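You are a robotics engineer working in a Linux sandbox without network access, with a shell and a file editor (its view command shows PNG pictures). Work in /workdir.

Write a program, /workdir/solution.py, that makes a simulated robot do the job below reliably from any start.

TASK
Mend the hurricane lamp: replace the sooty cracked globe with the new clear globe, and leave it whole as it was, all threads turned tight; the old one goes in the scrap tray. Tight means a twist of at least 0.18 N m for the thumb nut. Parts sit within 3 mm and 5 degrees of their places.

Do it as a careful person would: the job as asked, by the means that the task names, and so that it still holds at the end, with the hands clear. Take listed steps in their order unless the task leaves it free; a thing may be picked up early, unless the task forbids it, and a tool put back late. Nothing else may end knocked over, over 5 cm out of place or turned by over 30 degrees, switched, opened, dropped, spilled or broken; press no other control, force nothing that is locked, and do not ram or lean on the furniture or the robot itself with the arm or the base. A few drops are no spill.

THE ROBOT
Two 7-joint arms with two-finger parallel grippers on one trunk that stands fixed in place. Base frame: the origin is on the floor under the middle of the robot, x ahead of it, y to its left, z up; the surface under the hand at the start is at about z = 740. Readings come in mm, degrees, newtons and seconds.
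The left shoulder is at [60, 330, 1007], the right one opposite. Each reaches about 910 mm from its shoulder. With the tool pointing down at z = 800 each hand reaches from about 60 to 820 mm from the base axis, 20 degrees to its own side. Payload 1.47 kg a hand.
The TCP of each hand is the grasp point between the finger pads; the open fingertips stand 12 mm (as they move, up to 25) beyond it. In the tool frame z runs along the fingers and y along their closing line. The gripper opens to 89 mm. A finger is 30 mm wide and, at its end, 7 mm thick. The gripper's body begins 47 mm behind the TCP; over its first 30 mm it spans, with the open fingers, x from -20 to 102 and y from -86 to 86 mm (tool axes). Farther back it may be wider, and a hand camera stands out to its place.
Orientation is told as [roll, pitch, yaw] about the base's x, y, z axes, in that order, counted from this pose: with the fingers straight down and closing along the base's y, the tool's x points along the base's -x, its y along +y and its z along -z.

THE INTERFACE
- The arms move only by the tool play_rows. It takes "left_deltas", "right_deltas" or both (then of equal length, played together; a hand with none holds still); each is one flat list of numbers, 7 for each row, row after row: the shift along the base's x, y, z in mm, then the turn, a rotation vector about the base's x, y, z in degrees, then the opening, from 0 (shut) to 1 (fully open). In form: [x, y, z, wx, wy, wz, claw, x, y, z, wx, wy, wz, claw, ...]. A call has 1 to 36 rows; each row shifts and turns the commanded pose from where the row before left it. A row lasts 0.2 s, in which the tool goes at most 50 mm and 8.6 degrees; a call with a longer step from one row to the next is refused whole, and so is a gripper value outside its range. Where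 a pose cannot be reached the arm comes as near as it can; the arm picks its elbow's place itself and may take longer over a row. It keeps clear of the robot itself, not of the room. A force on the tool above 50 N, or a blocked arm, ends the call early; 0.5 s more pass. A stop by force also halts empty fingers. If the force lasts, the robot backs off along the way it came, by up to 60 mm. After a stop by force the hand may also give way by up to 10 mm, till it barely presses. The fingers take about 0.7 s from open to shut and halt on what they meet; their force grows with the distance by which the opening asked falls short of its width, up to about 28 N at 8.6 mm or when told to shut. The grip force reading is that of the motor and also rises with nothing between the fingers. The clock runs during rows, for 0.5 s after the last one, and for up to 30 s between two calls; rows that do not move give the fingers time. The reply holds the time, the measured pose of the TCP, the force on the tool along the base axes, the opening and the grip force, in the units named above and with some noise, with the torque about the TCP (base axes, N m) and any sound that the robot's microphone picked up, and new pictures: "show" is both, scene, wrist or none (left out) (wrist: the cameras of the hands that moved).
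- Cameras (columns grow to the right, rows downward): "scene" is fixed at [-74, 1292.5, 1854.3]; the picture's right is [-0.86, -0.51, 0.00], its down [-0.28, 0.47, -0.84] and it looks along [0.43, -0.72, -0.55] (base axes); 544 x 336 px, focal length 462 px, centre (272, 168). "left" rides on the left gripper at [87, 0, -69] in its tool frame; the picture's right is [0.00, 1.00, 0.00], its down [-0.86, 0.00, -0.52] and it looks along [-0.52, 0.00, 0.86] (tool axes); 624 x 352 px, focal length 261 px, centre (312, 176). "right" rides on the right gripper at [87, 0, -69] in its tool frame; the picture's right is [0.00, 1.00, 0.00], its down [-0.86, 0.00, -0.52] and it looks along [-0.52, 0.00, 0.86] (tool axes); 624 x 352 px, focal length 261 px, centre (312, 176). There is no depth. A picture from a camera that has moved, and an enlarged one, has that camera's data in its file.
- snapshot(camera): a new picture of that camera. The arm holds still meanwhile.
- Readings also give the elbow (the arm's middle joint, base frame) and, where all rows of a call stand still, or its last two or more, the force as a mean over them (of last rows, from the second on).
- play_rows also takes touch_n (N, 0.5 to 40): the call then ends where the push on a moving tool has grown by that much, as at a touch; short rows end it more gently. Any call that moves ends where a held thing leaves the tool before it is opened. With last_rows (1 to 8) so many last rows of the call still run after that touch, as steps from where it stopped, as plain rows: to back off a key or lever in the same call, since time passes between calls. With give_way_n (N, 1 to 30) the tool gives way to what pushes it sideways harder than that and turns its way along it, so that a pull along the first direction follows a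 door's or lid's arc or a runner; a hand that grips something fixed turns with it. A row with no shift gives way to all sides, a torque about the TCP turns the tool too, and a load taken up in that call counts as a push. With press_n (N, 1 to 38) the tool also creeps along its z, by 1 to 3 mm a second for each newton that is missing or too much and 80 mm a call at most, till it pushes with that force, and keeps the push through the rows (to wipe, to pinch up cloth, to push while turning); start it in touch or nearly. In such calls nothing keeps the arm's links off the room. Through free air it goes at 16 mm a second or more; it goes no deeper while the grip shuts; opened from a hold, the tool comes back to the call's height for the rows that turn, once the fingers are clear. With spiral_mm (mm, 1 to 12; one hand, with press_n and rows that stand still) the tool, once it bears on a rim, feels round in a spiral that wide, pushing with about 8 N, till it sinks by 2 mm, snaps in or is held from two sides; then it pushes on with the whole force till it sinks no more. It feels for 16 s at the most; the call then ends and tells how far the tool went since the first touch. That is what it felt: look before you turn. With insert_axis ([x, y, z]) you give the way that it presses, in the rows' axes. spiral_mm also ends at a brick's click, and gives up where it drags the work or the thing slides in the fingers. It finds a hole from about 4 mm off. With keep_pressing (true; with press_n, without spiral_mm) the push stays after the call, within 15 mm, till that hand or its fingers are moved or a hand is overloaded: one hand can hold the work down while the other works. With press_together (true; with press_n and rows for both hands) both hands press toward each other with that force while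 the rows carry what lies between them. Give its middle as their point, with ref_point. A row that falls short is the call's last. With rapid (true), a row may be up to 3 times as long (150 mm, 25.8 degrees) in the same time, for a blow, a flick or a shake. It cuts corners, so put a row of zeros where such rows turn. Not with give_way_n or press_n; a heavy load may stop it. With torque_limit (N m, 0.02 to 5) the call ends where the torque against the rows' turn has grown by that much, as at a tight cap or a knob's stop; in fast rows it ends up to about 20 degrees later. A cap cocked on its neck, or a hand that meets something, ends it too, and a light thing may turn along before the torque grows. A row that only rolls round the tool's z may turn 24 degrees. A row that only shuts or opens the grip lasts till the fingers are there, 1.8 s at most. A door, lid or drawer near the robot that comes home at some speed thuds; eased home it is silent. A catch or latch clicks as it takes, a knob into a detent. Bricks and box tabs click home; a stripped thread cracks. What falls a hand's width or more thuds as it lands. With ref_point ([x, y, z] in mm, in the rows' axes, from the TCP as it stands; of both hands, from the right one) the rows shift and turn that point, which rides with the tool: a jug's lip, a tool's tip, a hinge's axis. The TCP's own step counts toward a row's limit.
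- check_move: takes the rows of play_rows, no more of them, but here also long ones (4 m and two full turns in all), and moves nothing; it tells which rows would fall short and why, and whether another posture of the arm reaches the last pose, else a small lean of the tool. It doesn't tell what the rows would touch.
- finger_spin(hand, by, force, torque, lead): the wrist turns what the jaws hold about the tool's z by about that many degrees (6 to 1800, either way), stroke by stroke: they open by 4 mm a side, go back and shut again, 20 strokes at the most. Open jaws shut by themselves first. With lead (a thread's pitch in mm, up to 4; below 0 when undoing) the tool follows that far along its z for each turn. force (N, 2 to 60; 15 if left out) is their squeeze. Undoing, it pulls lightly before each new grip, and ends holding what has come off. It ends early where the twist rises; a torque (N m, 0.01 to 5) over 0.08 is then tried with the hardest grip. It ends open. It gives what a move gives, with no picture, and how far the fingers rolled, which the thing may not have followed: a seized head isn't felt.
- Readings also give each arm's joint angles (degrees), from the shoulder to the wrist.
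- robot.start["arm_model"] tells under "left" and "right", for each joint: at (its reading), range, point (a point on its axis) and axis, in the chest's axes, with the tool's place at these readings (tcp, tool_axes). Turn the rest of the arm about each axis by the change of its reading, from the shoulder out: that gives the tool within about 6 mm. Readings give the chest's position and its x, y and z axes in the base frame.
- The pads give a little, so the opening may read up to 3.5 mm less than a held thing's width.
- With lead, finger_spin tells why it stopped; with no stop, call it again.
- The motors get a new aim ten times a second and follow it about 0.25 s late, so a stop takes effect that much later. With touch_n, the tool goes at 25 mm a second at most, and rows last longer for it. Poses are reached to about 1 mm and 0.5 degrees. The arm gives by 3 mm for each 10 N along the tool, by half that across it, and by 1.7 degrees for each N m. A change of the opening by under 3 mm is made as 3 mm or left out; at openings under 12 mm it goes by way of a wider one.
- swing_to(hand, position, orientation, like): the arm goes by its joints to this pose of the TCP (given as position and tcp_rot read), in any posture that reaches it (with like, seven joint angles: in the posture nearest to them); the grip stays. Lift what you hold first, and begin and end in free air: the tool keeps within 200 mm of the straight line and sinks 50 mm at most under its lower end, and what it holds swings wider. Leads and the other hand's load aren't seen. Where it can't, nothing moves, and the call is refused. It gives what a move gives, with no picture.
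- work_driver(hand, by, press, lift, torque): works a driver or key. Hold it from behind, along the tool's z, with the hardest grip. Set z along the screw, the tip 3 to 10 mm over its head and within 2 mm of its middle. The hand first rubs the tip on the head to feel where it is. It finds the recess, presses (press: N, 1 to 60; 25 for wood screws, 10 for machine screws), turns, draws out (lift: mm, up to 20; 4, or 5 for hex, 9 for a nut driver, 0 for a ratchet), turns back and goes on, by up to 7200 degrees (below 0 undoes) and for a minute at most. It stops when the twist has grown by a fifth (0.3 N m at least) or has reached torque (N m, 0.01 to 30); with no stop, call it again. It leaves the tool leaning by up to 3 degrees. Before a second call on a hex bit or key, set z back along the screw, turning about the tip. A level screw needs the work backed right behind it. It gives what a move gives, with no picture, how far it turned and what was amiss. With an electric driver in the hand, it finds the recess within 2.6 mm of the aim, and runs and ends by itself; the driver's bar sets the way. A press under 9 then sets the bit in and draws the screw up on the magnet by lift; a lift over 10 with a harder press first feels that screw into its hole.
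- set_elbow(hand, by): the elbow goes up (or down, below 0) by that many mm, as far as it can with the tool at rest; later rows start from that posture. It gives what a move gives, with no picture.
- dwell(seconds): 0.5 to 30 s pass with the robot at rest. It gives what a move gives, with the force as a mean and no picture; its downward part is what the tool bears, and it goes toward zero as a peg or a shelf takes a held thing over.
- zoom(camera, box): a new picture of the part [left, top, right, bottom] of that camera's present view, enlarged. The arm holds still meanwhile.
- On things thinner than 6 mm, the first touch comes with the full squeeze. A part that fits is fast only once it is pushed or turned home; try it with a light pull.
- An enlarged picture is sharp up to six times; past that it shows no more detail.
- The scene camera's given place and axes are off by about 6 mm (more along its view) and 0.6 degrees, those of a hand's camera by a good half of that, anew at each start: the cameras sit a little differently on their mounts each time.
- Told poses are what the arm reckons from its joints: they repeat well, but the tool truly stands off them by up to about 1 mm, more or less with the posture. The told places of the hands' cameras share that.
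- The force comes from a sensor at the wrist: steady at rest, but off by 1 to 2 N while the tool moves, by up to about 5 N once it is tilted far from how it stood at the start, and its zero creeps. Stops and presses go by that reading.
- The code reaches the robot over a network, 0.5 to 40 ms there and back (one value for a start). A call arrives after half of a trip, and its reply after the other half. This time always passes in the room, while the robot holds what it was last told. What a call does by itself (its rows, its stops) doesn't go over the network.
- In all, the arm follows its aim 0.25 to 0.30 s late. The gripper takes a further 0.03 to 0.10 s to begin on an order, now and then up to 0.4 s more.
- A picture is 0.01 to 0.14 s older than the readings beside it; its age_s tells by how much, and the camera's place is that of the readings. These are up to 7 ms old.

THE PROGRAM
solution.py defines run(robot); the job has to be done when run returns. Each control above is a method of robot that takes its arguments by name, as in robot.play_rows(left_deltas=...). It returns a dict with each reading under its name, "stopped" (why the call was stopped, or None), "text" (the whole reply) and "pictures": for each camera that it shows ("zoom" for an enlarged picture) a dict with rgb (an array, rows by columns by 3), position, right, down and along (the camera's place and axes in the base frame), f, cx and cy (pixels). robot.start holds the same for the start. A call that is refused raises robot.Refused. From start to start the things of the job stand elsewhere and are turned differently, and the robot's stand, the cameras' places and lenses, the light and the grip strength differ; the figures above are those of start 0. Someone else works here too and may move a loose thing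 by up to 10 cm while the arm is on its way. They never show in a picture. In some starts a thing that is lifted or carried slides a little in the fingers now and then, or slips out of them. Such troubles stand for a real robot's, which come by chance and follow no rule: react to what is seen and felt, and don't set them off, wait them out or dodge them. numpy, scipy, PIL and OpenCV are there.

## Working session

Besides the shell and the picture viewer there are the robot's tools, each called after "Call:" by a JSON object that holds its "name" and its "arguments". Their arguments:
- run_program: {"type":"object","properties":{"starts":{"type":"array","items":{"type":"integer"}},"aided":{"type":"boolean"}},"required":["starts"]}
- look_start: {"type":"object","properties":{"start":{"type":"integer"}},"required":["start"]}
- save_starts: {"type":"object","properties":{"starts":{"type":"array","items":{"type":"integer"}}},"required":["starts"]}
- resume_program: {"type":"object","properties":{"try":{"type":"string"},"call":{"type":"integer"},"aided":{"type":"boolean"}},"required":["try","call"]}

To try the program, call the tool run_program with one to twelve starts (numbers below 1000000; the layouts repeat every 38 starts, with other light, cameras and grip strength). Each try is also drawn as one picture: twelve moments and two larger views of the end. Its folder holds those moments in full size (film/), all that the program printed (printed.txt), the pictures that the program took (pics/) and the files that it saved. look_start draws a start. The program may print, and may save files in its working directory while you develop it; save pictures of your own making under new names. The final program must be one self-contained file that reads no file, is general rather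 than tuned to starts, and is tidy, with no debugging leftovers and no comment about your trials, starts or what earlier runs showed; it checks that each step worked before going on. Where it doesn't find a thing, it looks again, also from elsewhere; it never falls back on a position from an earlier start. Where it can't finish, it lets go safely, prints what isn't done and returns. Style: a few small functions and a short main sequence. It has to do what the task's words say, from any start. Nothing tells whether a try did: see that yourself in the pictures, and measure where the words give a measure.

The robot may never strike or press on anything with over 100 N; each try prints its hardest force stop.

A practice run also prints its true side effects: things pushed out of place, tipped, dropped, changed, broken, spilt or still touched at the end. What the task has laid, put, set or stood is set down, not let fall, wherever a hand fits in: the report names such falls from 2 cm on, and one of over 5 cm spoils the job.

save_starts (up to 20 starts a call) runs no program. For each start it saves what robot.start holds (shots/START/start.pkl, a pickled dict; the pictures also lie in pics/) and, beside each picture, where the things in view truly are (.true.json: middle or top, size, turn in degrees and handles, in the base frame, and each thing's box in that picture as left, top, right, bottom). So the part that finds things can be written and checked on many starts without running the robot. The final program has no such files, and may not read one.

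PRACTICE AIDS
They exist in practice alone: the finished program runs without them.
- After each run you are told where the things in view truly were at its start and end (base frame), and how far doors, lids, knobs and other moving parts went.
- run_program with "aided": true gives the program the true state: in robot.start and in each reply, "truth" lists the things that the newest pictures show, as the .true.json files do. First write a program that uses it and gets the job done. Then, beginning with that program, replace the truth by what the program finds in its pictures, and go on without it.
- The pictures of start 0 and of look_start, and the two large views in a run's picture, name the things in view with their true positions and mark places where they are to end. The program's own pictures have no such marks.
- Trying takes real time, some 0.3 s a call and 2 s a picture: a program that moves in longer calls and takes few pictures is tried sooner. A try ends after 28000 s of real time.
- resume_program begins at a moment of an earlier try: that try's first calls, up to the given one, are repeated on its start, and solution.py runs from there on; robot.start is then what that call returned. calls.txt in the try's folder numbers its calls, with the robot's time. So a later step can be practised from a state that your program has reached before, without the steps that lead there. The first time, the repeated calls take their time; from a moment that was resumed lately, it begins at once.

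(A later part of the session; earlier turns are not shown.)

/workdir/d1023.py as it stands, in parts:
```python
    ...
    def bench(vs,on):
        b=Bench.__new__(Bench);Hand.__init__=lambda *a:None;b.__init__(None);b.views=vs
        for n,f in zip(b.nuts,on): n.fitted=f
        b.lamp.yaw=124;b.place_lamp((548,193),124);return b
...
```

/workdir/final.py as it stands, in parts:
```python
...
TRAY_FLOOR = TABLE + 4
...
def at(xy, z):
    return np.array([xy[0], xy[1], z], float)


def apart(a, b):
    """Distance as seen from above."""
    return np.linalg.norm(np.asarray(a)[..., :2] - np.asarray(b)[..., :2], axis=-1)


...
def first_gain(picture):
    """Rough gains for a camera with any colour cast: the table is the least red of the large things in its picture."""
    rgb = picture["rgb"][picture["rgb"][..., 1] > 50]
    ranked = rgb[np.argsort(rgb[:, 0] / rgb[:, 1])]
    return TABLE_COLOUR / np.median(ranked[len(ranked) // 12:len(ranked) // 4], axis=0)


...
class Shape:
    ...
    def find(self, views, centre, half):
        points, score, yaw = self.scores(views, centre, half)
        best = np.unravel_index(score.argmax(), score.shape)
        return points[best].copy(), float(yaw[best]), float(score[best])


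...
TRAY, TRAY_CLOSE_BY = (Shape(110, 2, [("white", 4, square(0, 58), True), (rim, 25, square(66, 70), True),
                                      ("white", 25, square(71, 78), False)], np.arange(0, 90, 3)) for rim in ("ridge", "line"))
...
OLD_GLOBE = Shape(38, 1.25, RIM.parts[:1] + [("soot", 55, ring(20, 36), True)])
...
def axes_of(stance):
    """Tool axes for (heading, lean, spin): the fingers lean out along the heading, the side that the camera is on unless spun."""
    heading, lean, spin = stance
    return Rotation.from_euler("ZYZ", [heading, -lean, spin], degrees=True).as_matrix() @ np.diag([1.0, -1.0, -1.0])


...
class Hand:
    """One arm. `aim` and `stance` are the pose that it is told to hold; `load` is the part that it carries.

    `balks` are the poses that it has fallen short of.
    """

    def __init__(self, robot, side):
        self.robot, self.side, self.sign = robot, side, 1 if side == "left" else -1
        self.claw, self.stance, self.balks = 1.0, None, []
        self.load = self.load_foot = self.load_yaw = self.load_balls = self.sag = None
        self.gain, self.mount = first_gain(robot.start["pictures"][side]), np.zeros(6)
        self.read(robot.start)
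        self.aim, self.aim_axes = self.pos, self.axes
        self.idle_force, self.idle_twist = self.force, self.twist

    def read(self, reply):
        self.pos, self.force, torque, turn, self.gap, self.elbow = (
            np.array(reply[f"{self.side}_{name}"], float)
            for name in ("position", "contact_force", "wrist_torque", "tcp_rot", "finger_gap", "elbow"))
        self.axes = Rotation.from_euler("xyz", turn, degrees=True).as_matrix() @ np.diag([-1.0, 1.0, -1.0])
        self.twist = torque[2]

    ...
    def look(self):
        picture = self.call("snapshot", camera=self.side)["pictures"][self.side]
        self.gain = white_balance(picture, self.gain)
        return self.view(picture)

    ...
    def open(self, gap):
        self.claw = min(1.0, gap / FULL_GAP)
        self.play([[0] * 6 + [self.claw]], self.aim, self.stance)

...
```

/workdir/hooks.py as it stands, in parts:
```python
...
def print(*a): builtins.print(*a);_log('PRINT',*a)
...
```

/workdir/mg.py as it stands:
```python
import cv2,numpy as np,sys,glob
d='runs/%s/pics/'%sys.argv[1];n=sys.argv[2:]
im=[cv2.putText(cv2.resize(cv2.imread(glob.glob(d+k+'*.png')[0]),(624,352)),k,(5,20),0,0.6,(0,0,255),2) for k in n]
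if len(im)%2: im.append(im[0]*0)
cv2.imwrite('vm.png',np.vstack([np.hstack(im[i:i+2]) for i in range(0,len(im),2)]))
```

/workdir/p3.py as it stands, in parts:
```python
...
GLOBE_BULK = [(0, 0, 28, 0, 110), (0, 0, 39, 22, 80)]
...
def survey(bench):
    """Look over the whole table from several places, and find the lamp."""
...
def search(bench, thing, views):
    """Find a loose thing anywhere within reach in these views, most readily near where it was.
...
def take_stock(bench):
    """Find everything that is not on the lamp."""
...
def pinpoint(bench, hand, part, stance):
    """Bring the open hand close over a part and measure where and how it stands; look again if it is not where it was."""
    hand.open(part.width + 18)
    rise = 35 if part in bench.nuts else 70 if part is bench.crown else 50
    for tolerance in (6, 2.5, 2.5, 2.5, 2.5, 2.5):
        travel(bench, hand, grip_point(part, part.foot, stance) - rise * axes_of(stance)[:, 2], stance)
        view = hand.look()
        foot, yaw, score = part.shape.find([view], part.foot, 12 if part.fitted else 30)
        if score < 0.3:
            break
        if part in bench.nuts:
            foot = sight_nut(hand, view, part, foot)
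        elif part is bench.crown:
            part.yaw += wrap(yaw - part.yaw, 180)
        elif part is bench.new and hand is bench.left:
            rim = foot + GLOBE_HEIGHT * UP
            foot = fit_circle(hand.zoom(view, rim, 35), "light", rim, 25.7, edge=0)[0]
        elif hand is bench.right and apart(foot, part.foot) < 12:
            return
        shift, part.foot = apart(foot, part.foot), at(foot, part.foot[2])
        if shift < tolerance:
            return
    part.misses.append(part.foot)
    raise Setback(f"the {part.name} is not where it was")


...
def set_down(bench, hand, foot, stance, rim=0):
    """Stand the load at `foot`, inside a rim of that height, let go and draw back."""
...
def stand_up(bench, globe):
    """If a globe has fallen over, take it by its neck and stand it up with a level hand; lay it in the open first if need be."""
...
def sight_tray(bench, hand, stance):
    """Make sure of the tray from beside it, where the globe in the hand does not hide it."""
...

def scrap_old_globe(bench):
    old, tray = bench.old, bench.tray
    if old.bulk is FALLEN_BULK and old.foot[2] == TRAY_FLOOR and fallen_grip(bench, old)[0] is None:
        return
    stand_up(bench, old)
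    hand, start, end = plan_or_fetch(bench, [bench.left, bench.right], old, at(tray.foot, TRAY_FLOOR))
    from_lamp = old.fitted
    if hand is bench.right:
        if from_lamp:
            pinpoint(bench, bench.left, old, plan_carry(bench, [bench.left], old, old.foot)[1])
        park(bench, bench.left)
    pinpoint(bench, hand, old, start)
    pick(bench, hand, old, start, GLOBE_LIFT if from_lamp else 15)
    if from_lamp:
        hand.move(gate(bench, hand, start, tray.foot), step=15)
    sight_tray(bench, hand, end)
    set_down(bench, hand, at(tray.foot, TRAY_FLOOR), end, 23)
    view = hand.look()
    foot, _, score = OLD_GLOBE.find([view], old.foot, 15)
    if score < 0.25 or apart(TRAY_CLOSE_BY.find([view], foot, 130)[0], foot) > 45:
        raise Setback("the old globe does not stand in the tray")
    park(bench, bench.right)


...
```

Call:
{"name": "run_program", "arguments": {"starts": [2072,2073,2074,2075,2076,2077,2078,2079,2080,2081,2082,2083]}}

```text
start 2072: the program ran to its end; ended at 885 s after 561 calls; force stops 0; side effects: none; picture: runs/093_start2072/film.png
truly, at the start (base frame, mm): lamp tank middle [627.0, 142.0, 831.0], turned -49.0 degrees; clear globe middle [505.0, -29.0, 795.0], turned -117.0 degrees; lamp crown middle [627.0, 142.0, 934.0], turned -49.0 degrees; thumb nut middle [582.0, 193.0, 918.0], turned -49.0 degrees; thumb nut middle [672.0, 91.0, 918.0], turned -49.0 degrees; sooty cracked globe middle [627.0, 142.0, 851.0], turned -49.0 degrees; scrap tray top [692.0, -123.0, 744.0], turned -87.0 degrees
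truly, at the end (base frame, mm): lamp tank middle [625.0, 139.0, 831.0], turned -43.0 degrees; clear globe middle [625.0, 138.0, 851.0], turned -97.0 degrees; lamp crown middle [625.0, 139.0, 934.0], turned -43.0 degrees; thumb nut middle [575.0, 185.0, 918.0], turned 85.0 degrees; thumb nut middle [675.0, 93.0, 918.0], turned 80.0 degrees; sooty cracked globe middle [693.0, -125.0, 799.0], turned -59.0 degrees; scrap tray top [692.0, -123.0, 744.0], turned -87.0 degrees; perch ring middle [615.0, 520.0, 746.0], turned -90.0 degrees
The lamp is mended.

start 2073: the program ran to its end; ended at 927 s after 600 calls; force stops 0; side effects: none; picture: runs/093_start2073/film.png
truly, at the start (base frame, mm): lamp tank middle [576.0, 185.0, 831.0], turned -88.0 degrees; clear globe middle [450.0, 2.0, 795.0], turned -80.0 degrees; lamp crown middle [576.0, 185.0, 934.0], turned -88.0 degrees; thumb nut middle [574.0, 252.0, 918.0], turned -88.0 degrees; thumb nut middle [578.0, 117.0, 918.0], turned -88.0 degrees; sooty cracked globe middle [576.0, 185.0, 851.0], turned -88.0 degrees; scrap tray top [670.0, 8.0, 744.0], turned -80.0 degrees
truly, at the end (base frame, mm): lamp tank middle [577.0, 182.0, 831.0], turned -88.0 degrees; clear globe middle [578.0, 183.0, 851.0], turned -89.0 degrees; lamp crown middle [577.0, 183.0, 934.0], turned -88.0 degrees; thumb nut middle [575.0, 250.0, 918.0], turned 100.0 degrees; thumb nut middle [580.0, 115.0, 918.0], turned 70.0 degrees; sooty cracked globe middle [674.0, 8.0, 799.0], turned -68.0 degrees; perch ring middle [565.0, 520.0, 746.0], turned -90.0 degrees
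The lamp is mended.

start 2074: the program ran to its end; ended at 1051 s after 635 calls; force stops 0; side effects: none; picture: runs/093_start2074/film.png
truly, at the start (base frame, mm): lamp tank middle [595.0, 72.0, 831.0], turned -93.0 degrees; clear globe middle [597.0, -113.0, 795.0], turned 11.0 degrees; lamp crown middle [595.0, 72.0, 934.0], turned -93.0 degrees; thumb nut middle [598.0, 140.0, 918.0], turned -93.0 degrees; thumb nut middle [592.0, 4.0, 918.0], turned -93.0 degrees; sooty cracked globe middle [595.0, 72.0, 851.0], turned -93.0 degrees; scrap tray top [776.0, -92.0, 744.0], turned -60.0 degrees
truly, at the end (base frame, mm): lamp tank middle [593.0, 72.0, 831.0], turned -89.0 degrees; clear globe middle [593.0, 71.0, 851.0], turned 3.0 degrees; lamp crown middle [593.0, 72.0, 934.0], turned -89.0 degrees; thumb nut middle [592.0, 140.0, 918.0], turned 27.0 degrees; thumb nut middle [595.0, 4.0, 918.0], turned 76.0 degrees; sooty cracked globe middle [775.0, -88.0, 799.0], turned -125.0 degrees
start nut: the thumb nut is not where it was
The lamp is mended.

start 2075: the program ran to its end; ended at 915 s after 557 calls; force stops 0; side effects: none; picture: runs/093_start2075/film.png
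truly, at the start (base frame, mm): lamp tank middle [658.0, 150.0, 831.0], turned -62.0 degrees; clear globe middle [494.0, -11.0, 795.0], turned 168.0 degrees; lamp crown middle [658.0, 150.0, 934.0], turned -62.0 degrees; thumb nut middle [627.0, 211.0, 918.0], turned -62.0 degrees; thumb nut middle [690.0, 90.0, 918.0], turned -62.0 degrees; sooty cracked globe middle [658.0, 150.0, 851.0], turned -62.0 degrees; scrap tray top [711.0, -110.0, 744.0], turned -89.0 degrees
truly, at the end (base frame, mm): lamp tank middle [656.0, 144.0, 831.0], turned -59.0 degrees; clear globe middle [656.0, 143.0, 851.0], turned -174.0 degrees; lamp crown middle [656.0, 144.0, 934.0], turned -59.0 degrees; thumb nut middle [620.0, 202.0, 918.0], turned -84.0 degrees; thumb nut middle [691.0, 86.0, 918.0], turned 72.0 degrees; sooty cracked globe middle [713.0, -111.0, 799.0], turned -65.0 degrees; scrap tray top [711.0, -110.0, 744.0], turned -89.0 degrees; perch ring middle [615.0, 520.0, 746.0], turned -90.0 degrees
The lamp is mended.

start 2076: the program ran to its end; ended at 900 s after 565 calls; force stops 0; side effects: none; picture: runs/093_start2076/film.png
truly, at the start (base frame, mm): lamp tank middle [629.0, 234.0, 831.0], turned -95.0 degrees; clear globe middle [474.0, -10.0, 795.0], turned 179.0 degrees; lamp crown middle [629.0, 234.0, 934.0], turned -95.0 degrees; thumb nut middle [636.0, 301.0, 918.0], turned -95.0 degrees; thumb nut middle [623.0, 166.0, 918.0], turned -95.0 degrees; sooty cracked globe middle [629.0, 234.0, 851.0], turned -95.0 degrees; scrap tray top [795.0, -49.0, 744.0], turned 67.0 degrees
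truly, at the end (base frame, mm): lamp tank middle [641.0, 233.0, 831.0], turned -98.0 degrees; clear globe middle [641.0, 234.0, 851.0], turned 162.0 degrees; lamp crown middle [641.0, 233.0, 934.0], turned -98.0 degrees; thumb nut middle [650.0, 301.0, 918.0], turned 37.0 degrees; thumb nut middle [631.0, 166.0, 918.0], turned 24.0 degrees
The lamp is mended.

start 2077: the program ran to its end; ended at 851 s after 541 calls; force stops 0; side effects: none; picture: runs/093_start2077/film.png
truly, at the start (base frame, mm): lamp tank middle [480.0, 140.0, 831.0], turned -90.0 degrees; clear globe middle [541.0, -38.0, 795.0], turned 52.0 degrees; lamp crown middle [480.0, 140.0, 934.0], turned -90.0 degrees; thumb nut middle [480.0, 208.0, 918.0], turned -90.0 degrees; thumb nut middle [481.0, 72.0, 918.0], turned -90.0 degrees; sooty cracked globe middle [480.0, 140.0, 851.0], turned -90.0 degrees; scrap tray top [690.0, 44.0, 744.0], turned 7.0 degrees
truly, at the end (base frame, mm): lamp tank middle [479.0, 133.0, 831.0], turned -87.0 degrees; clear globe middle [478.0, 133.0, 851.0], turned 45.0 degrees; lamp crown middle [479.0, 133.0, 934.0], turned -87.0 degrees; thumb nut middle [475.0, 201.0, 918.0], turned 31.0 degrees; thumb nut middle [483.0, 65.0, 918.0], turned 60.0 degrees; sooty cracked globe middle [690.0, 44.0, 799.0], turned -67.0 degrees
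The lamp is mended.

start 2078: the program ran to its end; ended at 898 s after 573 calls; force stops 0; side effects: none; picture: runs/093_start2078/film.png
truly, at the start (base frame, mm): lamp tank middle [588.0, 301.0, 831.0], turned -114.0 degrees; clear globe middle [547.0, -67.0, 795.0], turned 11.0 degrees; lamp crown middle [588.0, 301.0, 934.0], turned -114.0 degrees; thumb nut middle [615.0, 363.0, 918.0], turned -114.0 degrees; thumb nut middle [561.0, 239.0, 918.0], turned -114.0 degrees; sooty cracked globe middle [588.0, 301.0, 851.0], turned -114.0 degrees; scrap tray top [749.0, -53.0, 744.0], turned -93.0 degrees
truly, at the end (base frame, mm): lamp tank middle [595.0, 291.0, 831.0], turned -121.0 degrees; clear globe middle [593.0, 290.0, 851.0], turned 67.0 degrees; lamp crown middle [595.0, 291.0, 934.0], turned -121.0 degrees; thumb nut middle [630.0, 349.0, 918.0], turned -5.0 degrees; thumb nut middle [559.0, 233.0, 918.0], turned 39.0 degrees; sooty cracked globe middle [751.0, -56.0, 799.0], turned 171.0 degrees
The lamp is mended.

start 2079: the program ran to its end; ended at 1243 s after 819 calls; force stops 0; side effects: none; picture: runs/093_start2079/film.png
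truly, at the start (base frame, mm): lamp tank middle [671.0, 66.0, 831.0], turned -113.0 degrees; clear globe middle [469.0, -129.0, 795.0], turned 170.0 degrees; lamp crown middle [671.0, 66.0, 934.0], turned -113.0 degrees; thumb nut middle [698.0, 129.0, 918.0], turned -113.0 degrees; thumb nut middle [645.0, 3.0, 918.0], turned -113.0 degrees; sooty cracked globe middle [671.0, 66.0, 851.0], turned -113.0 degrees; scrap tray top [699.0, -142.0, 744.0], turned -104.0 degrees
truly, at the end (base frame, mm): lamp tank middle [663.0, 61.0, 831.0], turned -104.0 degrees; clear globe middle [662.0, 60.0, 851.0], turned 161.0 degrees; lamp crown middle [663.0, 61.0, 934.0], turned -104.0 degrees; thumb nut middle [679.0, 127.0, 918.0], turned 70.0 degrees; thumb nut middle [647.0, -5.0, 918.0], turned 20.0 degrees; sooty cracked globe middle [701.0, -143.0, 799.0], turned -61.0 degrees; perch ring middle [565.0, 470.0, 746.0], turned -90.0 degrees; feeder dish middle [555.0, 710.0, 800.0], turned -90.0 degrees
get bearings: the nuts do not stand where the lamp was seen
tighten nut: a thumb nut does not come tight
tighten nut: a thumb nut does not come tight
The lamp is mended.

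start 2080: the program ran to its end; ended at 1172 s after 574 calls; force stops 0; side effects: none; picture: runs/093_start2080/film.png
truly, at the start (base frame, mm): lamp tank middle [672.0, 84.0, 831.0], turned -106.0 degrees; clear globe middle [551.0, -98.0, 795.0], turned 152.0 degrees; lamp crown middle [672.0, 84.0, 934.0], turned -106.0 degrees; thumb nut middle [691.0, 149.0, 918.0], turned -106.0 degrees; thumb nut middle [653.0, 19.0, 918.0], turned -106.0 degrees; sooty cracked globe middle [672.0, 84.0, 851.0], turned -106.0 degrees; scrap tray top [754.0, -172.0, 744.0], turned -91.0 degrees
truly, at the end (base frame, mm): lamp tank middle [674.0, 85.0, 831.0], turned -104.0 degrees; clear globe middle [551.0, -98.0, 795.0], turned 152.0 degrees; lamp crown middle [521.0, 50.0, 776.0], turned -118.0 degrees; thumb nut middle [519.0, 151.0, 747.0], turned -87.0 degrees; thumb nut middle [600.0, 230.0, 747.0], turned -56.0 degrees; sooty cracked globe middle [674.0, 85.0, 851.0], turned -104.0 degrees; scrap tray top [754.0, -172.0, 744.0], turned -91.0 degrees
scrap old globe: the old globe is not where it was
scrap old globe: the old globe is not where it was
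scrap old globe: the old globe is not where it was
scrap old globe: the old globe is not where it was
scrap old globe: the old globe is not where it was
scrap old globe: the old globe is not where it was
scrap old globe: the old globe is not where it was
scrap old globe: the old globe is not where it was
scrap old globe: the old globe is not where it was
scrap old globe: the old globe is not where it was
scrap old globe: the old globe is not where it was
scrap old globe: the old globe is not where it was
Not done: scrap old globe, fit new globe, fit crown, start nut, start nut, tighten nut, tighten nut, finish

start 2081: the program ran to its end; ended at 1297 s after 807 calls; force stops 0; side effects: none; picture: runs/093_start2081/film.png
truly, at the start (base frame, mm): lamp tank middle [590.0, 159.0, 831.0], turned -114.0 degrees; clear globe middle [350.0, -17.0, 795.0], turned -41.0 degrees; lamp crown middle [590.0, 159.0, 934.0], turned -114.0 degrees; thumb nut middle [618.0, 221.0, 918.0], turned -114.0 degrees; thumb nut middle [562.0, 97.0, 918.0], turned -114.0 degrees; sooty cracked globe middle [590.0, 159.0, 851.0], turned -114.0 degrees; scrap tray top [656.0, -37.0, 744.0], turned -83.0 degrees
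truly, at the end (base frame, mm): lamp tank middle [592.0, 164.0, 831.0], turned -117.0 degrees; clear globe middle [592.0, 164.0, 851.0], turned 28.0 degrees; lamp crown middle [592.0, 164.0, 934.0], turned -117.0 degrees; thumb nut middle [622.0, 225.0, 918.0], turned 31.0 degrees; thumb nut middle [561.0, 103.0, 918.0], turned 22.0 degrees; sooty cracked globe middle [654.0, -38.0, 799.0], turned -177.0 degrees; perch ring middle [565.0, 570.0, 746.0], turned -90.0 degrees
fit crown: the crown does not go down over the stud
start nut: the thumb nut is not where it was
start nut: the thumb nut slipped out of the fingers
tighten nut: a thumb nut does not come tight
The lamp is mended.

start 2082: the program ran to its end; ended at 988 s after 602 calls; force stops 0; side effects: none; picture: runs/093_start2082/film.png
truly, at the start (base frame, mm): lamp tank middle [654.0, 287.0, 831.0], turned -96.0 degrees; clear globe middle [510.0, 26.0, 795.0], turned -105.0 degrees; lamp crown middle [654.0, 287.0, 934.0], turned -96.0 degrees; thumb nut middle [660.0, 355.0, 918.0], turned -96.0 degrees; thumb nut middle [647.0, 219.0, 918.0], turned -96.0 degrees; sooty cracked globe middle [654.0, 287.0, 851.0], turned -96.0 degrees; scrap tray top [731.0, 23.0, 744.0], turned -83.0 degrees
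truly, at the end (base frame, mm): lamp tank middle [659.0, 286.0, 831.0], turned -100.0 degrees; clear globe middle [660.0, 286.0, 851.0], turned -132.0 degrees; lamp crown middle [660.0, 286.0, 934.0], turned -100.0 degrees; thumb nut middle [671.0, 353.0, 918.0], turned 43.0 degrees; thumb nut middle [647.0, 219.0, 918.0], turned 36.0 degrees; sooty cracked globe middle [733.0, 24.0, 799.0], turned -55.0 degrees; scrap tray top [731.0, 23.0, 744.0], turned -83.0 degrees
fit crown: the crown hangs badly in the fingers
The lamp is mended.

start 2083: the program ran to its end; ended at 1146 s after 653 calls; force stops 0; side effects: none; picture: runs/093_start2083/film.png
truly, at the start (base frame, mm): lamp tank middle [597.0, 44.0, 831.0], turned -96.0 degrees; clear globe middle [378.0, -46.0, 795.0], turned 136.0 degrees; lamp crown middle [597.0, 44.0, 934.0], turned -96.0 degrees; thumb nut middle [604.0, 112.0, 918.0], turned -96.0 degrees; thumb nut middle [590.0, -24.0, 918.0], turned -96.0 degrees; sooty cracked globe middle [597.0, 44.0, 851.0], turned -96.0 degrees; scrap tray top [623.0, -166.0, 744.0], turned -70.0 degrees; scrap tray middle [623.0, -166.0, 752.0], turned -70.0 degrees
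truly, at the end (base frame, mm): lamp tank middle [596.0, 45.0, 831.0], turned -96.0 degrees; clear globe middle [597.0, 44.0, 851.0], turned 135.0 degrees; lamp crown middle [596.0, 45.0, 934.0], turned -96.0 degrees; thumb nut middle [604.0, 113.0, 918.0], turned 112.0 degrees; thumb nut middle [589.0, -23.0, 918.0], turned 58.0 degrees; sooty cracked globe middle [620.0, -162.0, 799.0], turned -121.0 degrees; scrap tray top [623.0, -166.0, 744.0], turned -70.0 degrees; perch ring middle [565.0, 420.0, 746.0], turned -90.0 degrees
scrap old globe: something is in the way of the right hand
scrap old globe: the scrap tray is not where it was
The lamp is mended.
```

```bash
cd /workdir && ls runs/093_start2080/pics | grep png | tr '\n' ' '; echo; sed -n 215,262p runs/093_start2080/calls.txt | cut -c1-150; cat tw.py | head -40; cat mock.py | head -40
```

```text
000_left.png 000_right.png 000_scene.png 006_left.png 008_left.png 011_left.png 013_left.png 018_left.png 021_left.png 024_left.png 026_left.png 029_left.png 032_left.png 035_left.png 038_left.png 039_zoom.png 056_left.png 057_zoom.png 072_left.png 073_zoom.png 101_left.png 102_zoom.png 176_left.png 177_zoom.png 242_left.png 243_zoom.png 263_left.png 273_right.png 284_left.png 286_left.png 289_left.png 291_left.png 297_left.png 305_right.png 317_left.png 319_left.png 321_left.png 323_left.png 329_left.png 337_right.png 350_left.png 352_left.png 354_left.png 356_left.png 362_left.png 370_right.png 382_left.png 384_left.png 386_left.png 388_left.png 394_left.png 402_right.png 414_left.png 416_left.png 418_left.png 420_left.png 426_left.png 434_right.png 445_left.png 447_left.png 449_left.png 451_left.png 457_left.png 465_right.png 476_left.png 478_left.png 480_left.png 483_left.png 488_left.png 497_right.png 509_left.png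 511_left.png 513_left.png 515_left.png 521_left.png 529_right.png 540_left.png 542_left.png 544_left.png 546_left.png 552_left.png 560_right.png 571_left.png 573_left.png 575_left.png 577_left.png 583_left.png 592_right.png 603_left.png 605_left.png 607_left.png 609_left.png 615_left.png 623_right.png 
215 367.0 s play_rows
216 369.4 s play_rows
217 377.2 s play_rows
218 381.9 s play_rows
219 382.9 s play_rows
220 384.2 s play_rows
221 385.7 s play_rows
222 387.3 s play_rows
223 389.1 s play_rows
224 391.8 s play_rows
225 391.9 s snapshot
226 393.4 s play_rows
227 396.9 s play_rows
228 397.7 s play_rows
229 398.7 s swing_to
230 399.9 s play_rows
231 401.1 s play_rows
232 405.2 s play_rows
233 408.2 s play_rows
234 408.2 s snapshot
235 409.2 s play_rows
236 409.9 s play_rows
237 410.9 s play_rows
238 412.3 s play_rows
239 413.6 s play_rows
240 417.8 s play_rows
241 418.6 s swing_to
242 420.7 s swing_to
243 421.7 s play_rows
244 422.8 s play_rows
245 422.8 s snapshot
246 424.4 s play_rows
247 424.4 s snapshot
248 427.1 s play_rows
249 427.1 s snapshot
250 428.5 s play_rows
251 428.5 s snapshot
252 453.4 s play_rows
253 456.0 s play_rows
254 458.7 s play_rows
255 461.5 s play_rows
256 461.5 s snapshot
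257 463.1 s play_rows
258 466.5 s play_rows
259 467.3 s swing_to
260 468.2 s play_rows
261 469.4 s play_rows
262 473.6 s play_rows
import sys,glob,re
for r in sorted(glob.glob('runs/%s_*'%sys.argv[1])):
    L=open(r+'/log.txt').read().split('> tighten_nut')[1:]
    for seg in L:
        seg=seg.split('> finish')[0]
        g=re.findall(r'grasp L.*tw (\S+) gap (\S+)',seg);t=re.findall(r'roll L -4 .*F \[(.*?),(.*?),.*tw (\S+) gap (\S+)',seg)
        if not t: continue
        print(r[9:],'idle',g[-1][0],'n',len(t),' '.join('%.2f'%float(x[2]) for x in t[-10:]),'gap',t[-1][3],'F',t[-1][0],t[-1][1])
import sys,pickle,traceback,os
from multiprocessing import Pool
from kin import truth
SRC=open(os.environ.get("SRC","final.py")).read()
def go(job):
    s,seed=job
    G={};exec(SRC,G);np=G['np'];at=G['at'];apart=G['apart'];Hand=G['Hand'];UP=G['UP'];Setback=G['Setback']
    rng=np.random.default_rng(seed*100+s);notes=[]
    class R: start=pickle.load(open(f'shots/{s}/start.pkl','rb'))
    t=truth(s);L,ly=t['lamp tank'];N=t['clear globe'][0];TR=t['scrap tray'][0];L,N,TR=(at(p,740) for p in(L,N,TR))
    edge=min(TR[1]-90,N[1]-60,-200);far=max(TR[0]+90,L[0]+120,N[0]+60)
    def ok(L,N,TR): return apart(L,N)>135 and apart(L,TR)>165 and apart(N,TR)>125 and L[0]>360 and N[0]>330 and TR[0]>360 and max(L[0]+70,N[0]+40,TR[0]+70)<far+30 and min(L[1]-70,N[1]-40,TR[1]-70)>edge-10 and L[1]<fy-80
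    fy=max(400,L[1]+200)
    what=''
    if seed:
        for _ in range(500):
            k=rng.choice([0,1,1,1,2]);d=G['unit'](rng.uniform(0,360))*rng.uniform(50,100);P=[L,N,TR];P[k]=P[k]+d
            if ok(*P):
                L,N,TR=P;what='LNT'[k]
                if k==0: ly+=rng.uniform(-60,60)
                break
    def play(self,rows,point,stance,**k):
        st=self.stretch(point,stance)
        if not 235<st<655: notes.append('reach %s %d %s'%(self.side,round(st,-1),'/'.join(x.name for x in traceback.extract_stack()[-5:-2])))
        sw=stance[0]-self.outward(point)
        if abs(sw)>172: notes.append('swivel %d %s'%(sw,where[-1]))
        self.aim=self.pos=np.array(point,float);self.stance=np.array(stance,float);self.axes=self.aim_axes=G['axes_of'](stance);self.gap=self.claw*88.8 if self.claw else self.gap
        self.elbow=(self.pos-247*self.axes[:,2]+G['SHOULDER'][self.side])/2+130*UP
        return True
    Hand.play=play;Hand.swing=lambda self,p,s,wrist=None:play(self,[],np.array(p,float),np.array(s,float))
    state={'tilt':0,'yaw':0}
    def tip_nut(b,n,st,lean,f=G['tip_nut']): f(b,n,st,lean);state['tilt']-=90;state['yaw']=st[0]+180
    G['tip_nut']=tip_nut
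    class V:
        origin=np.zeros(3)
        def hide(self,p): pass
        def sample(self,layer,p):
            if layer=='light' and state['tilt']==180 and apart(p[0,0],b.nuts[0].foot)<12: return np.arange(100.)-40
            if layer!='bare': return np.ones(p.shape[:2],np.float32)
            return ((p[...,0]>290)&(p[...,0]<far+20)&(p[...,1]>edge)&((p[...,1]<fy)|(p[...,0]<470))&(apart(p,L)>70)&(apart(p,N)>40)&(apart(p,TR)>85)).astype(np.float32)
```

```bash
cd /workdir && python mg.py 093_start2080 263 273 297 305
```

```text
(no output)
```

View /workdir/vm.png

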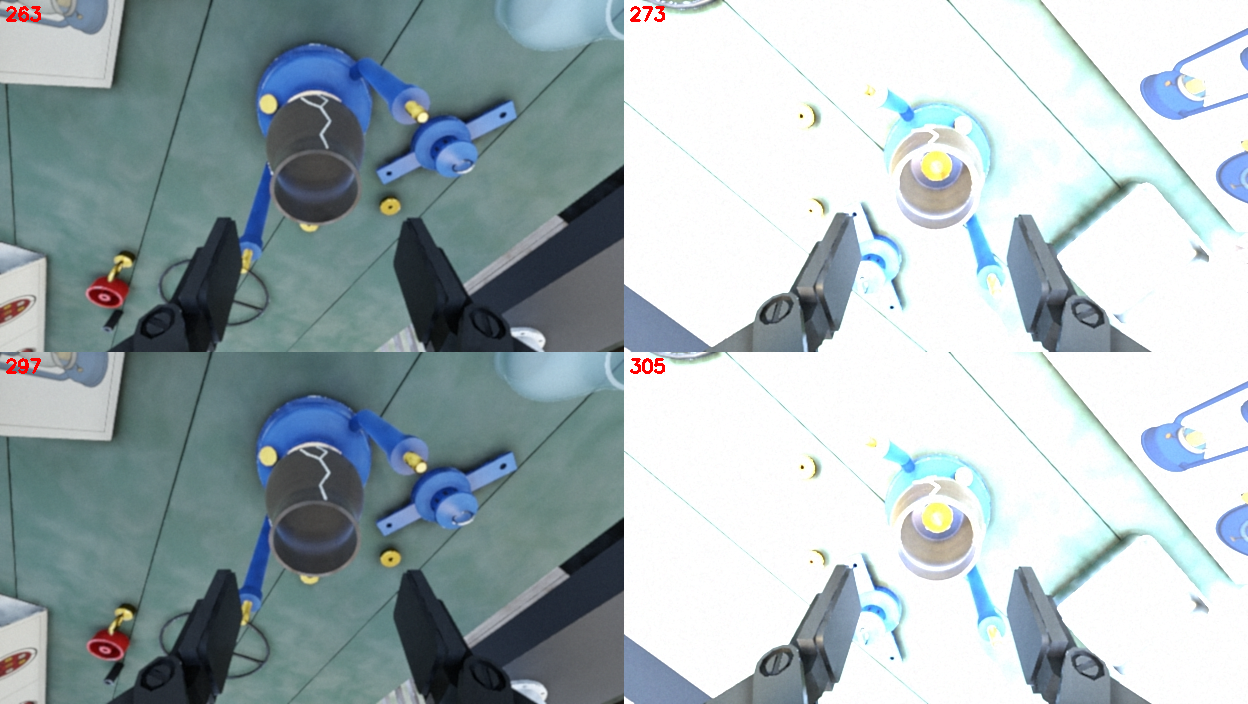

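```bash
cd /workdir && python - <<'E'
import cv2,numpy as np,glob,json
rows=[]
for r in sorted(glob.glob('runs/0[7-9]*_start*')):
    o=[r[5:]]
    for side in ('left','right'):
        fs=sorted(glob.glob(r+'/pics/*_%s.png'%side))
        if len(fs)>1:
            a=cv2.imread(fs[0]);b=cv2.imread(fs[1])
            o+= [side, int(np.median(a)), int(np.median(b)), round(float((b.max(2)>=254).mean()),2)]
    rows.append(o)
L=sorted(rows,key=lambda o:-o[3] if len(o)>3 else 0)
print(len(rows));[print(o) for o in L[:6]];[print(o) for o in L[-4:]]
R=sorted([o for o in rows if len(o)>5],key=lambda o:-o[7]);print(len(R));[print(o) for o in R[:10]];[print(o) for o in R[-4:]]
E
cat runs/093_start2080/pics/273_right.json; python mg.py 093_start2080 000_left 000_right 000_scene 623
```

```text
145
['070_start1014', 'left', 150, 159, 0.06]
['087_start2031', 'left', 145, 159, 0.07]
['070_start1020', 'left', 145, 154, 0.02]
['076_start2013', 'left', 143, 154, 0.02]
['088_start2039', 'left', 146, 151, 0.05]
['070_start1012', 'left', 146, 149, 0.0]
['073_start2002', 'left', 111, 111, 0.0]
['090_start2045', 'left', 107, 109, 0.0, 'right', 134, 123, 0.02]
['088_start2045', 'left', 107, 108, 0.0, 'right', 134, 120, 0.01]
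['091_start2051', 'left', 124, 108, 0.0]
36
['093_start2080', 'left', 134, 130, 0.0, 'right', 254, 254, 0.72]
['091_start2057', 'left', 128, 134, 0.0, 'right', 178, 163, 0.05]
['071_start1030', 'left', 129, 133, 0.01, 'right', 128, 136, 0.06]
['076_start2018', 'left', 137, 141, 0.02, 'right', 139, 136, 0.02]
['087_start2032', 'left', 124, 119, 0.0, 'right', 136, 134, 0.03]
['087_start2025', 'left', 139, 128, 0.0, 'right', 140, 132, 0.03]
['092_start2060', 'left', 127, 128, 0.0, 'right', 128, 132, 0.02]
['071_start1031', 'left', 136, 117, 0.0, 'right', 140, 128, 0.0]
['092_start2071', 'left', 125, 138, 0.01, 'right', 134, 128, 0.02]
['071_start1033', 'left', 120, 111, 0.0, 'right', 143, 127, 0.04]
['088_start2047', 'left', 139, 139, 0.03, 'right', 120, 106, 0.0]
['093_start2074', 'left', 134, 139, 0.01, 'right', 136, 105, 0.0]
['076_start2014', 'left', 135, 132, 0.0, 'right', 122, 102, 0.0]
['091_start2059', 'left', 137, 131, 0.01, 'right', 123, 99, 0.0]
{"position": [701.5, 113.3, 1052.8], "right": [0.6926, -0.7214, -0.0011], "down": [-0.7076, -0.6796, 0.1931], "along": [-0.14, -0.1329, -0.9812], "f": 261.2, "cx": 312.0, "cy": 176.0, "age_s": 0.031}
```

View /workdir/vm.png

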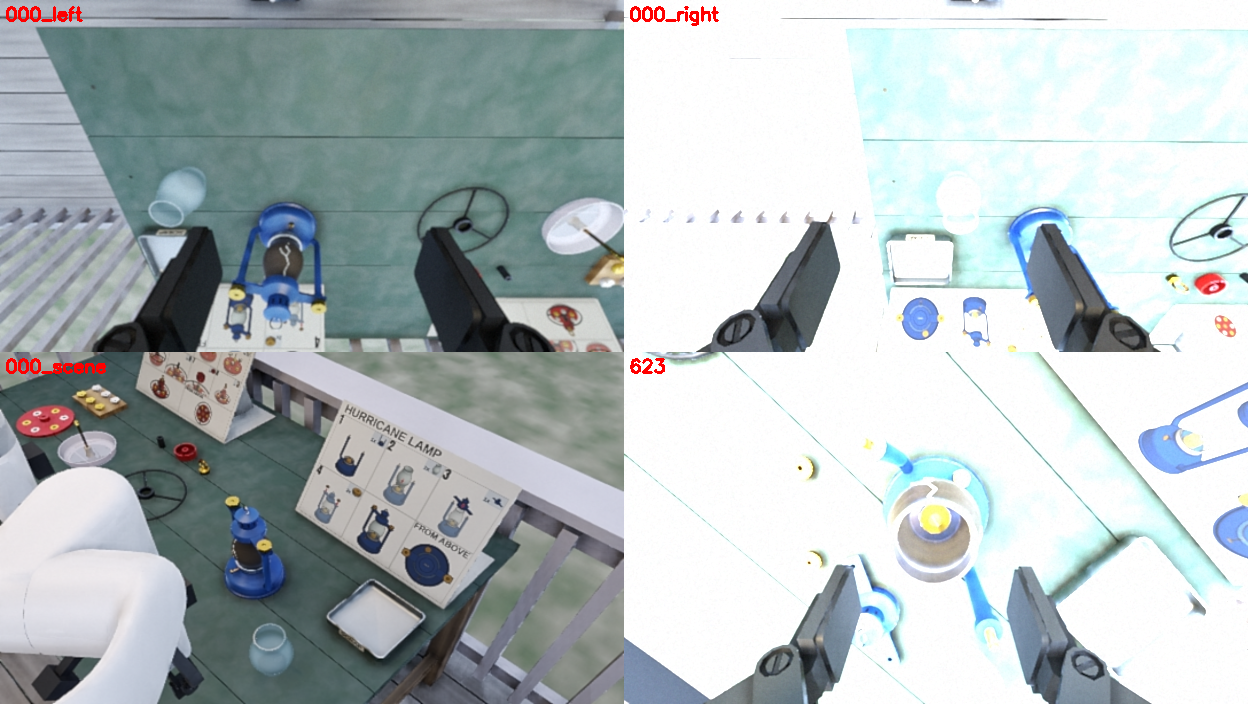

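```bash
cd /workdir && python - <<'E'
import cv2,numpy as np,glob,re
seen={}
for f in glob.glob('runs/*_start*/pics/000_left.png')+glob.glob('shots/*/pics/*left.png'):
    s=int(re.search(r'(?:start|shots/)(\d+)',f).group(1))
    if s in seen: continue
    o=[]
    for side in('left','right','scene'):
        a=cv2.imread(f.replace('left',side))
        o.append((int(np.median(a)),round(float((a.max(2)>=254).mean()),2)) if a is not None else (0,0))
    seen[s]=o
print(len(seen))
for i,side in enumerate(('left','right','scene')):
    L=sorted(seen.items(),key=lambda kv:-kv[1][i][0])
    print(side,[(s,s%38,o[i]) for s,o in L[:8]],'...',[(s,o[i]) for s,o in L[-4:]])
print([(s,o) for s,o in seen.items() if s%38==2080%38])
print([(s,o) for s,o in seen.items() if s%38==2057%38])
E
```

```text
293
left [(7, 7, (163, 0.12)), (2061, 9, (159, 0.02)), (27, 27, (158, 0.11)), (167, 15, (157, 0.02)), (170, 18, (156, 0.05)), (193, 3, (153, 0.04)), (2058, 6, (153, 0.02)), (8, 8, (153, 0.01))] ... [(2045, (107, 0.0)), (0, (107, 0.0)), (2022, (106, 0.0)), (155, (87, 0.0))]
right [(2080, 28, (254, 0.75)), (204, 14, (211, 0.36)), (11, 11, (193, 0.29)), (78, 2, (191, 0.33)), (2057, 5, (178, 0.04)), (3, 3, (159, 0.1)), (2024, 10, (158, 0.01)), (21, 21, (158, 0.04))] ... [(2020, (107, 0.0)), (1039, (104, 0.0)), (165, (92, 0.0)), (120, (92, 0.0))]
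scene [(15, 15, (183, 0.14)), (186, 34, (174, 0.15)), (183, 31, (173, 0.17)), (44, 6, (172, 0.11)), (2035, 21, (172, 0.11)), (2073, 21, (170, 0.01)), (21, 21, (170, 0.17)), (1029, 3, (169, 0.12))] ... [(82, (104, 0.0)), (5, (103, 0.0)), (2074, (98, 0.0)), (148, (96, 0.0))]
[(1016, [(116, 0.0), (124, 0.0), (139, 0.04)]), (2080, [(134, 0.0), (254, 0.75), (138, 0.0)]), (2004, [(134, 0.0), (140, 0.0), (137, 0.0)]), (180, [(132, 0.0), (125, 0.0), (134, 0.0)]), (142, [(138, 0.01), (121, 0.0), (123, 0.0)]), (2042, [(141, 0.0), (137, 0.0), (144, 0.02)]), (28, [(147, 0.01), (127, 0.0), (163, 0.04)])]
[(157, [(124, 0.0), (132, 0.0), (132, 0.0)]), (119, [(119, 0.0), (126, 0.0), (144, 0.01)]), (1031, [(136, 0.01), (140, 0.0), (123, 0.03)]), (2057, [(128, 0.0), (178, 0.04), (137, 0.01)]), (81, [(128, 0.0), (123, 0.0), (143, 0.0)]), (2019, [(127, 0.0), (117, 0.0), (144, 0.0)]), (5, [(129, 0.0), (118, 0.0), (103, 0.0)])]
```

```bash
cd /workdir && cat mk.sh; cat hooks.py; ls runs/093_start2079/pics | grep png | tail -32 | tr '\n' ' '; echo; ls runs/093_start2081/pics | grep png | tail -24 | tr '\n' ' '; echo;  ls runs/093_start2083/pics | grep png | sed -n 26,52p | tr '\n' ' '
```

```text
#!/bin/bash
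cd /workdir; cat p0.py p1.py p2.py p3.py > final.py; cat final.py hooks.py $1 > solution.py; python -m pyflakes final.py 2>/dev/null; python -c "import ast;ast.parse(open('solution.py').read())"; wc -l final.py

# ---- dev hooks
import pickle, traceback, builtins, functools
_LOG=open('log.txt','w');_SH=[];_ST={'t':0,'depth':0,'truth':None,'where':[]}
def _f(x):
    if isinstance(x,np.ndarray): return str(np.round(x,2).tolist()) if x.size<=9 else 'arr'
    if isinstance(x,(float,np.floating)): return '%.3g'%x if abs(x)<10 else '%.1f'%x
    if isinstance(x,(tuple,list)): return '('+','.join(_f(y) for y in x)+')' if len(x)<=30 else '..'
    if isinstance(x,Thing): return x.name
    if isinstance(x,Hand): return x.side[0].upper()
    if isinstance(x,Shape): return next(k for k,v in globals().items() if v is x)
    if isinstance(x,(View,Bench)): return '_'
    return getattr(x,'__name__',str(x))
def _log(*a): builtins.print('%6.1f'%_ST['t'],' '*_ST['depth'],*a,file=_LOG,flush=True)
def print(*a): builtins.print(*a);_log('PRINT',*a)
def _wrap(f,enter=False,state=False):
    @functools.wraps(f)
    def g(*a,**k):
        nm=f.__name__;ar=' '.join(s for s in map(_f,a) if s not in('_','(_)'))
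        if enter: _log('>',nm,ar);_ST['depth']+=1;_ST['where'].append(nm)
        try: r=f(*a,**k)
        except Setback as e:
            if not enter: _log('!',nm,ar,e)
            raise
        finally:
            if enter: _ST['depth']-=1;_ST['where'].pop()
        if not enter:
            h=a[0]
            _log(nm,ar,'->',_f(r),*(['pos',_f(h.pos),'F',_f(h.force),'tw',_f(h.twist),'gap',h.gap,'J',_ST.get(h.side)] if state else []))
        return r
    return g
for _n in 'survey calibrate take_stock search measure_lamp pinpoint pick set_down put_aside remove_nut remove_crown scrap_old_globe fit_new_globe seat_globe fit_crown start_nut loosen_nuts run_down free_lamp tighten_nut finish stand_clear sight_tray fetch tip_nut lay_nut_flat edge_stance tap_home stand_up push_clear'.split():
    if _n in globals(): globals()[_n]=_wrap(globals()[_n],True)
for _n in 'fit_circle stud_tip free_spot plan_carry still_on_lamp holds_fast plan_push fallen_grip hemmed_in_by'.split():
    if _n in globals(): globals()[_n]=_wrap(globals()[_n])
Shape.find=_wrap(Shape.find);Bench.place_lamp=_wrap(Bench.place_lamp)
for _n in 'lower grasp settle roll creep'.split(): setattr(Hand,_n,_wrap(getattr(Hand,_n),state=True))
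_play=Hand.play
def _p(self,rows,point,stance,**k):
    try: return _play(self,rows,point,stance,**k)
    except Setback as e: _log('! play call',_ST.get('n'),self.side,e,'to',_f(point),_f(stance),'pos',_f(self.pos),'F',_f(self.force),'gap',self.gap,'J',_ST.get(self.side));raise
Hand.play=_p
_call=Hand.call
def _c(self,control,**k):
    r=_call(self,control,**k)
    _ST['n']=_ST.get('n',0)+1
    if 'time_s' in r: _ST['t']=r['time_s']
    if self.side+'_joint angles' in r: _ST[self.side]=[round(x) for x in r[self.side+'_joint angles']]
    if r.get('stopped') and 'asked' not in r['stopped'] or 'heard' in r['text']: _log('STOP call',_ST['n'],r.get('stopped'),[l for l in r['text'].split('\n') if 'heard' in l],_f(np.array(r[self.side+'_position'])))
    if control in('snapshot','zoom'):
        p=dict(list(r['pictures'].values())[0]);p['rgb']=cv2.imencode('.png',p['rgb'])[1]
        _SH.append(dict(tag='/'.join(_ST['where']),pic=p,truth=r.get('truth'),pos=self.pos,axes=self.axes,gap=float(self.gap),gain=self.gain,mount=self.mount,side=self.side,zoom=control=='zoom',call=_ST['n']))
        tr=' '.join('%s%s%s'%(t['name'].split()[-1 if 'globe' not in t['name'] else 0][:5],[round(x) for x in t.get('centre')]+[round(t['yaw'])],'T%d'%t['tilt'] if t.get('tilt') else '') for t in r.get('truth') or [] if 'centre' in t and any(w in t['name'] for w in('lamp','globe','nut','scrap'))) if control=='snapshot' else ''
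        _log('PIC',len(_SH)-1,'call',_ST['n'],control,tr.replace(', ',','))
    return r
Hand.call=_c
_run=run
def run(robot):
    try: _run(robot)
    except Exception: _log(traceback.format_exc());raise
    finally: pickle.dump(_SH,open('shots.pkl','wb'))
412_left.png 413_zoom.png 439_left.png 440_zoom.png 450_left.png 451_zoom.png 482_left.png 483_zoom.png 497_left.png 498_zoom.png 595_left.png 597_left.png 599_left.png 601_left.png 604_left.png 605_zoom.png 619_left.png 620_zoom.png 673_left.png 674_zoom.png 690_left.png 691_zoom.png 786_left.png 788_left.png 790_left.png 792_left.png 796_left.png 797_zoom.png 811_left.png 812_zoom.png 873_left.png 874_zoom.png 
556_left.png 558_left.png 565_left.png 566_zoom.png 574_left.png 575_zoom.png 599_left.png 600_zoom.png 613_left.png 614_zoom.png 705_left.png 707_left.png 709_left.png 711_left.png 714_left.png 715_zoom.png 729_left.png 730_zoom.png 770_left.png 771_zoom.png 785_left.png 786_zoom.png 862_left.png 863_zoom.png 
249_zoom.png 270_left.png 279_right.png 307_left.png 309_left.png 311_left.png 313_left.png 322_right.png 332_right.png 349_left.png 351_left.png 353_left.png 355_left.png 364_right.png 374_right.png 381_right.png 387_left.png 388_zoom.png 393_left.png 394_zoom.png 403_left.png 410_left.png 411_zoom.png 415_left.png 424_left.png 425_zoom.png 426_left.png 
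```

```bash
cd /workdir && cat sub.py && grep -n "balks\` are" p*.py | grep -v _v; grep -n "def pinpoint\|def scrap_old_globe\|def nip_up" p0.py p1.py p2.py p3.py; tail -3 p1.py; head -3 p2.py
python - <<'E'
import re
def sub(f,a,b):
    s=open(f).read(); assert s.count(a)==1,(f,a,s.count(a)); open(f,'w').write(s.replace(a,b))
def where(a): return next(f for f in('p0.py','p1.py','p2.py','p3.py') if a in open(f).read())
def S(a,b): sub(where(a),a,b)
S('''    `balks` are the poses that it has fallen short of.
''','''    `balks` are the poses that it has fallen short of. A right hand with an overexposed camera is `dazzled`: it goes by
    what the left one sees.
''')
S('''        self.gain, self.mount = first_gain(robot.start["pictures"][side]), np.zeros(6)
''','''        picture = robot.start["pictures"][side]
        self.gain, self.mount = first_gain(picture), np.zeros(6)
        self.dazzled = side == "right" and np.mean(picture["rgb"].max(2) > 253) > 0.2
''')
S('''- rise * axes_of(stance)[:, 2], stance)
        view = hand.look()
''','''- rise * axes_of(stance)[:, 2], stance)
        if hand.dazzled:
            return
        view = hand.look()
''')
S('''def scrap_old_globe(bench):
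''','''def stands_in_tray(bench, hand):
    old = bench.old
    if hand.dazzled:
        survey(bench)
        take_stock(bench)
        return old.bulk is GLOBE_BULK and apart(old.foot, bench.tray.foot) < 45
    view = hand.look()
    foot, _, score = OLD_GLOBE.find([view], old.foot, 15)
    return score > 0.25 and apart(TRAY_CLOSE_BY.find([view], foot, 130)[0], foot) < 45


def scrap_old_globe(bench):
''')
S('''    stand_up(bench, old)
    hand, start, end''','''    if bench.right.dazzled:
        survey(bench)
        take_stock(bench)
    stand_up(bench, old)
    hand, start, end''')
S('''    sight_tray(bench, hand, end)
    set_down(bench, hand, at(tray.foot, TRAY_FLOOR), end, 23)
    view = hand.look()
    foot, _, score = OLD_GLOBE.find([view], old.foot, 15)
    if score < 0.25 or apart(TRAY_CLOSE_BY.find([view], foot, 130)[0], foot) > 45:
''','''    if not hand.dazzled:
        sight_tray(bench, hand, end)
    set_down(bench, hand, at(tray.foot, TRAY_FLOOR), end, 23)
    if not stands_in_tray(bench, hand):
''')
E
./mk.sh; diff final.py final_v12.py
```

```text
def sub(f,pairs):
    s=open(f).read()
    for a,b in pairs:
        assert s.count(a)==1,(f,a,s.count(a))
        s=s.replace(a,b)
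    open(f,'w').write(s)
def fn(f,name,new):
    import re
    s=open(f).read()
    m=re.search(r'^def %s\(.*?(?=^\n\n(?:def |class |# -|[A-Z_]+ =)|\Z)'%name,s,re.S|re.M)
    assert m,name
    open(f,'w').write(s[:m.start()]+new.lstrip('\n')+s[m.end():])
p2.py:27:    `balks` are the poses that it has fallen short of.
p3.py:376:def pinpoint(bench, hand, part, stance):
p3.py:702:def nip_up(hand):
p3.py:874:def scrap_old_globe(bench):
        raise Setback("a stud is not in sight")
    return tip


# ---------------------------------------------------------------- moving

1527 final.py
292,293c292
<     `balks` are the poses that it has fallen short of. A right hand with an overexposed camera is `dazzled`: it goes by
<     what the left one sees.
---
>     `balks` are the poses that it has fallen short of.
300,302c299
<         picture = robot.start["pictures"][side]
<         self.gain, self.mount = first_gain(picture), np.zeros(6)
<         self.dazzled = side == "right" and np.mean(picture["rgb"].max(2) > 253) > 0.2
---
>         self.gain, self.mount = first_gain(robot.start["pictures"][side]), np.zeros(6)
889,890d885
<         if hand.dazzled:
<             return
1383,1393d1377
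< def stands_in_tray(bench, hand):
<     old = bench.old
<     if hand.dazzled:
<         survey(bench)
<         take_stock(bench)
<         return old.bulk is GLOBE_BULK and apart(old.foot, bench.tray.foot) < 45
<     view = hand.look()
<     foot, _, score = OLD_GLOBE.find([view], old.foot, 15)
<     return score > 0.25 and apart(TRAY_CLOSE_BY.find([view], foot, 130)[0], foot) < 45
< 
< 
1398,1400d1381
<     if bench.right.dazzled:
<         survey(bench)
<         take_stock(bench)
1412,1413c1393
<     if not hand.dazzled:
<         sight_tray(bench, hand, end)
---
>     sight_tray(bench, hand, end)
1415c1395,1397
<     if not stands_in_tray(bench, hand):
---
>     view = hand.look()
>     foot, _, score = OLD_GLOBE.find([view], old.foot, 15)
>     if score < 0.25 or apart(TRAY_CLOSE_BY.find([view], foot, 130)[0], foot) > 45:
```

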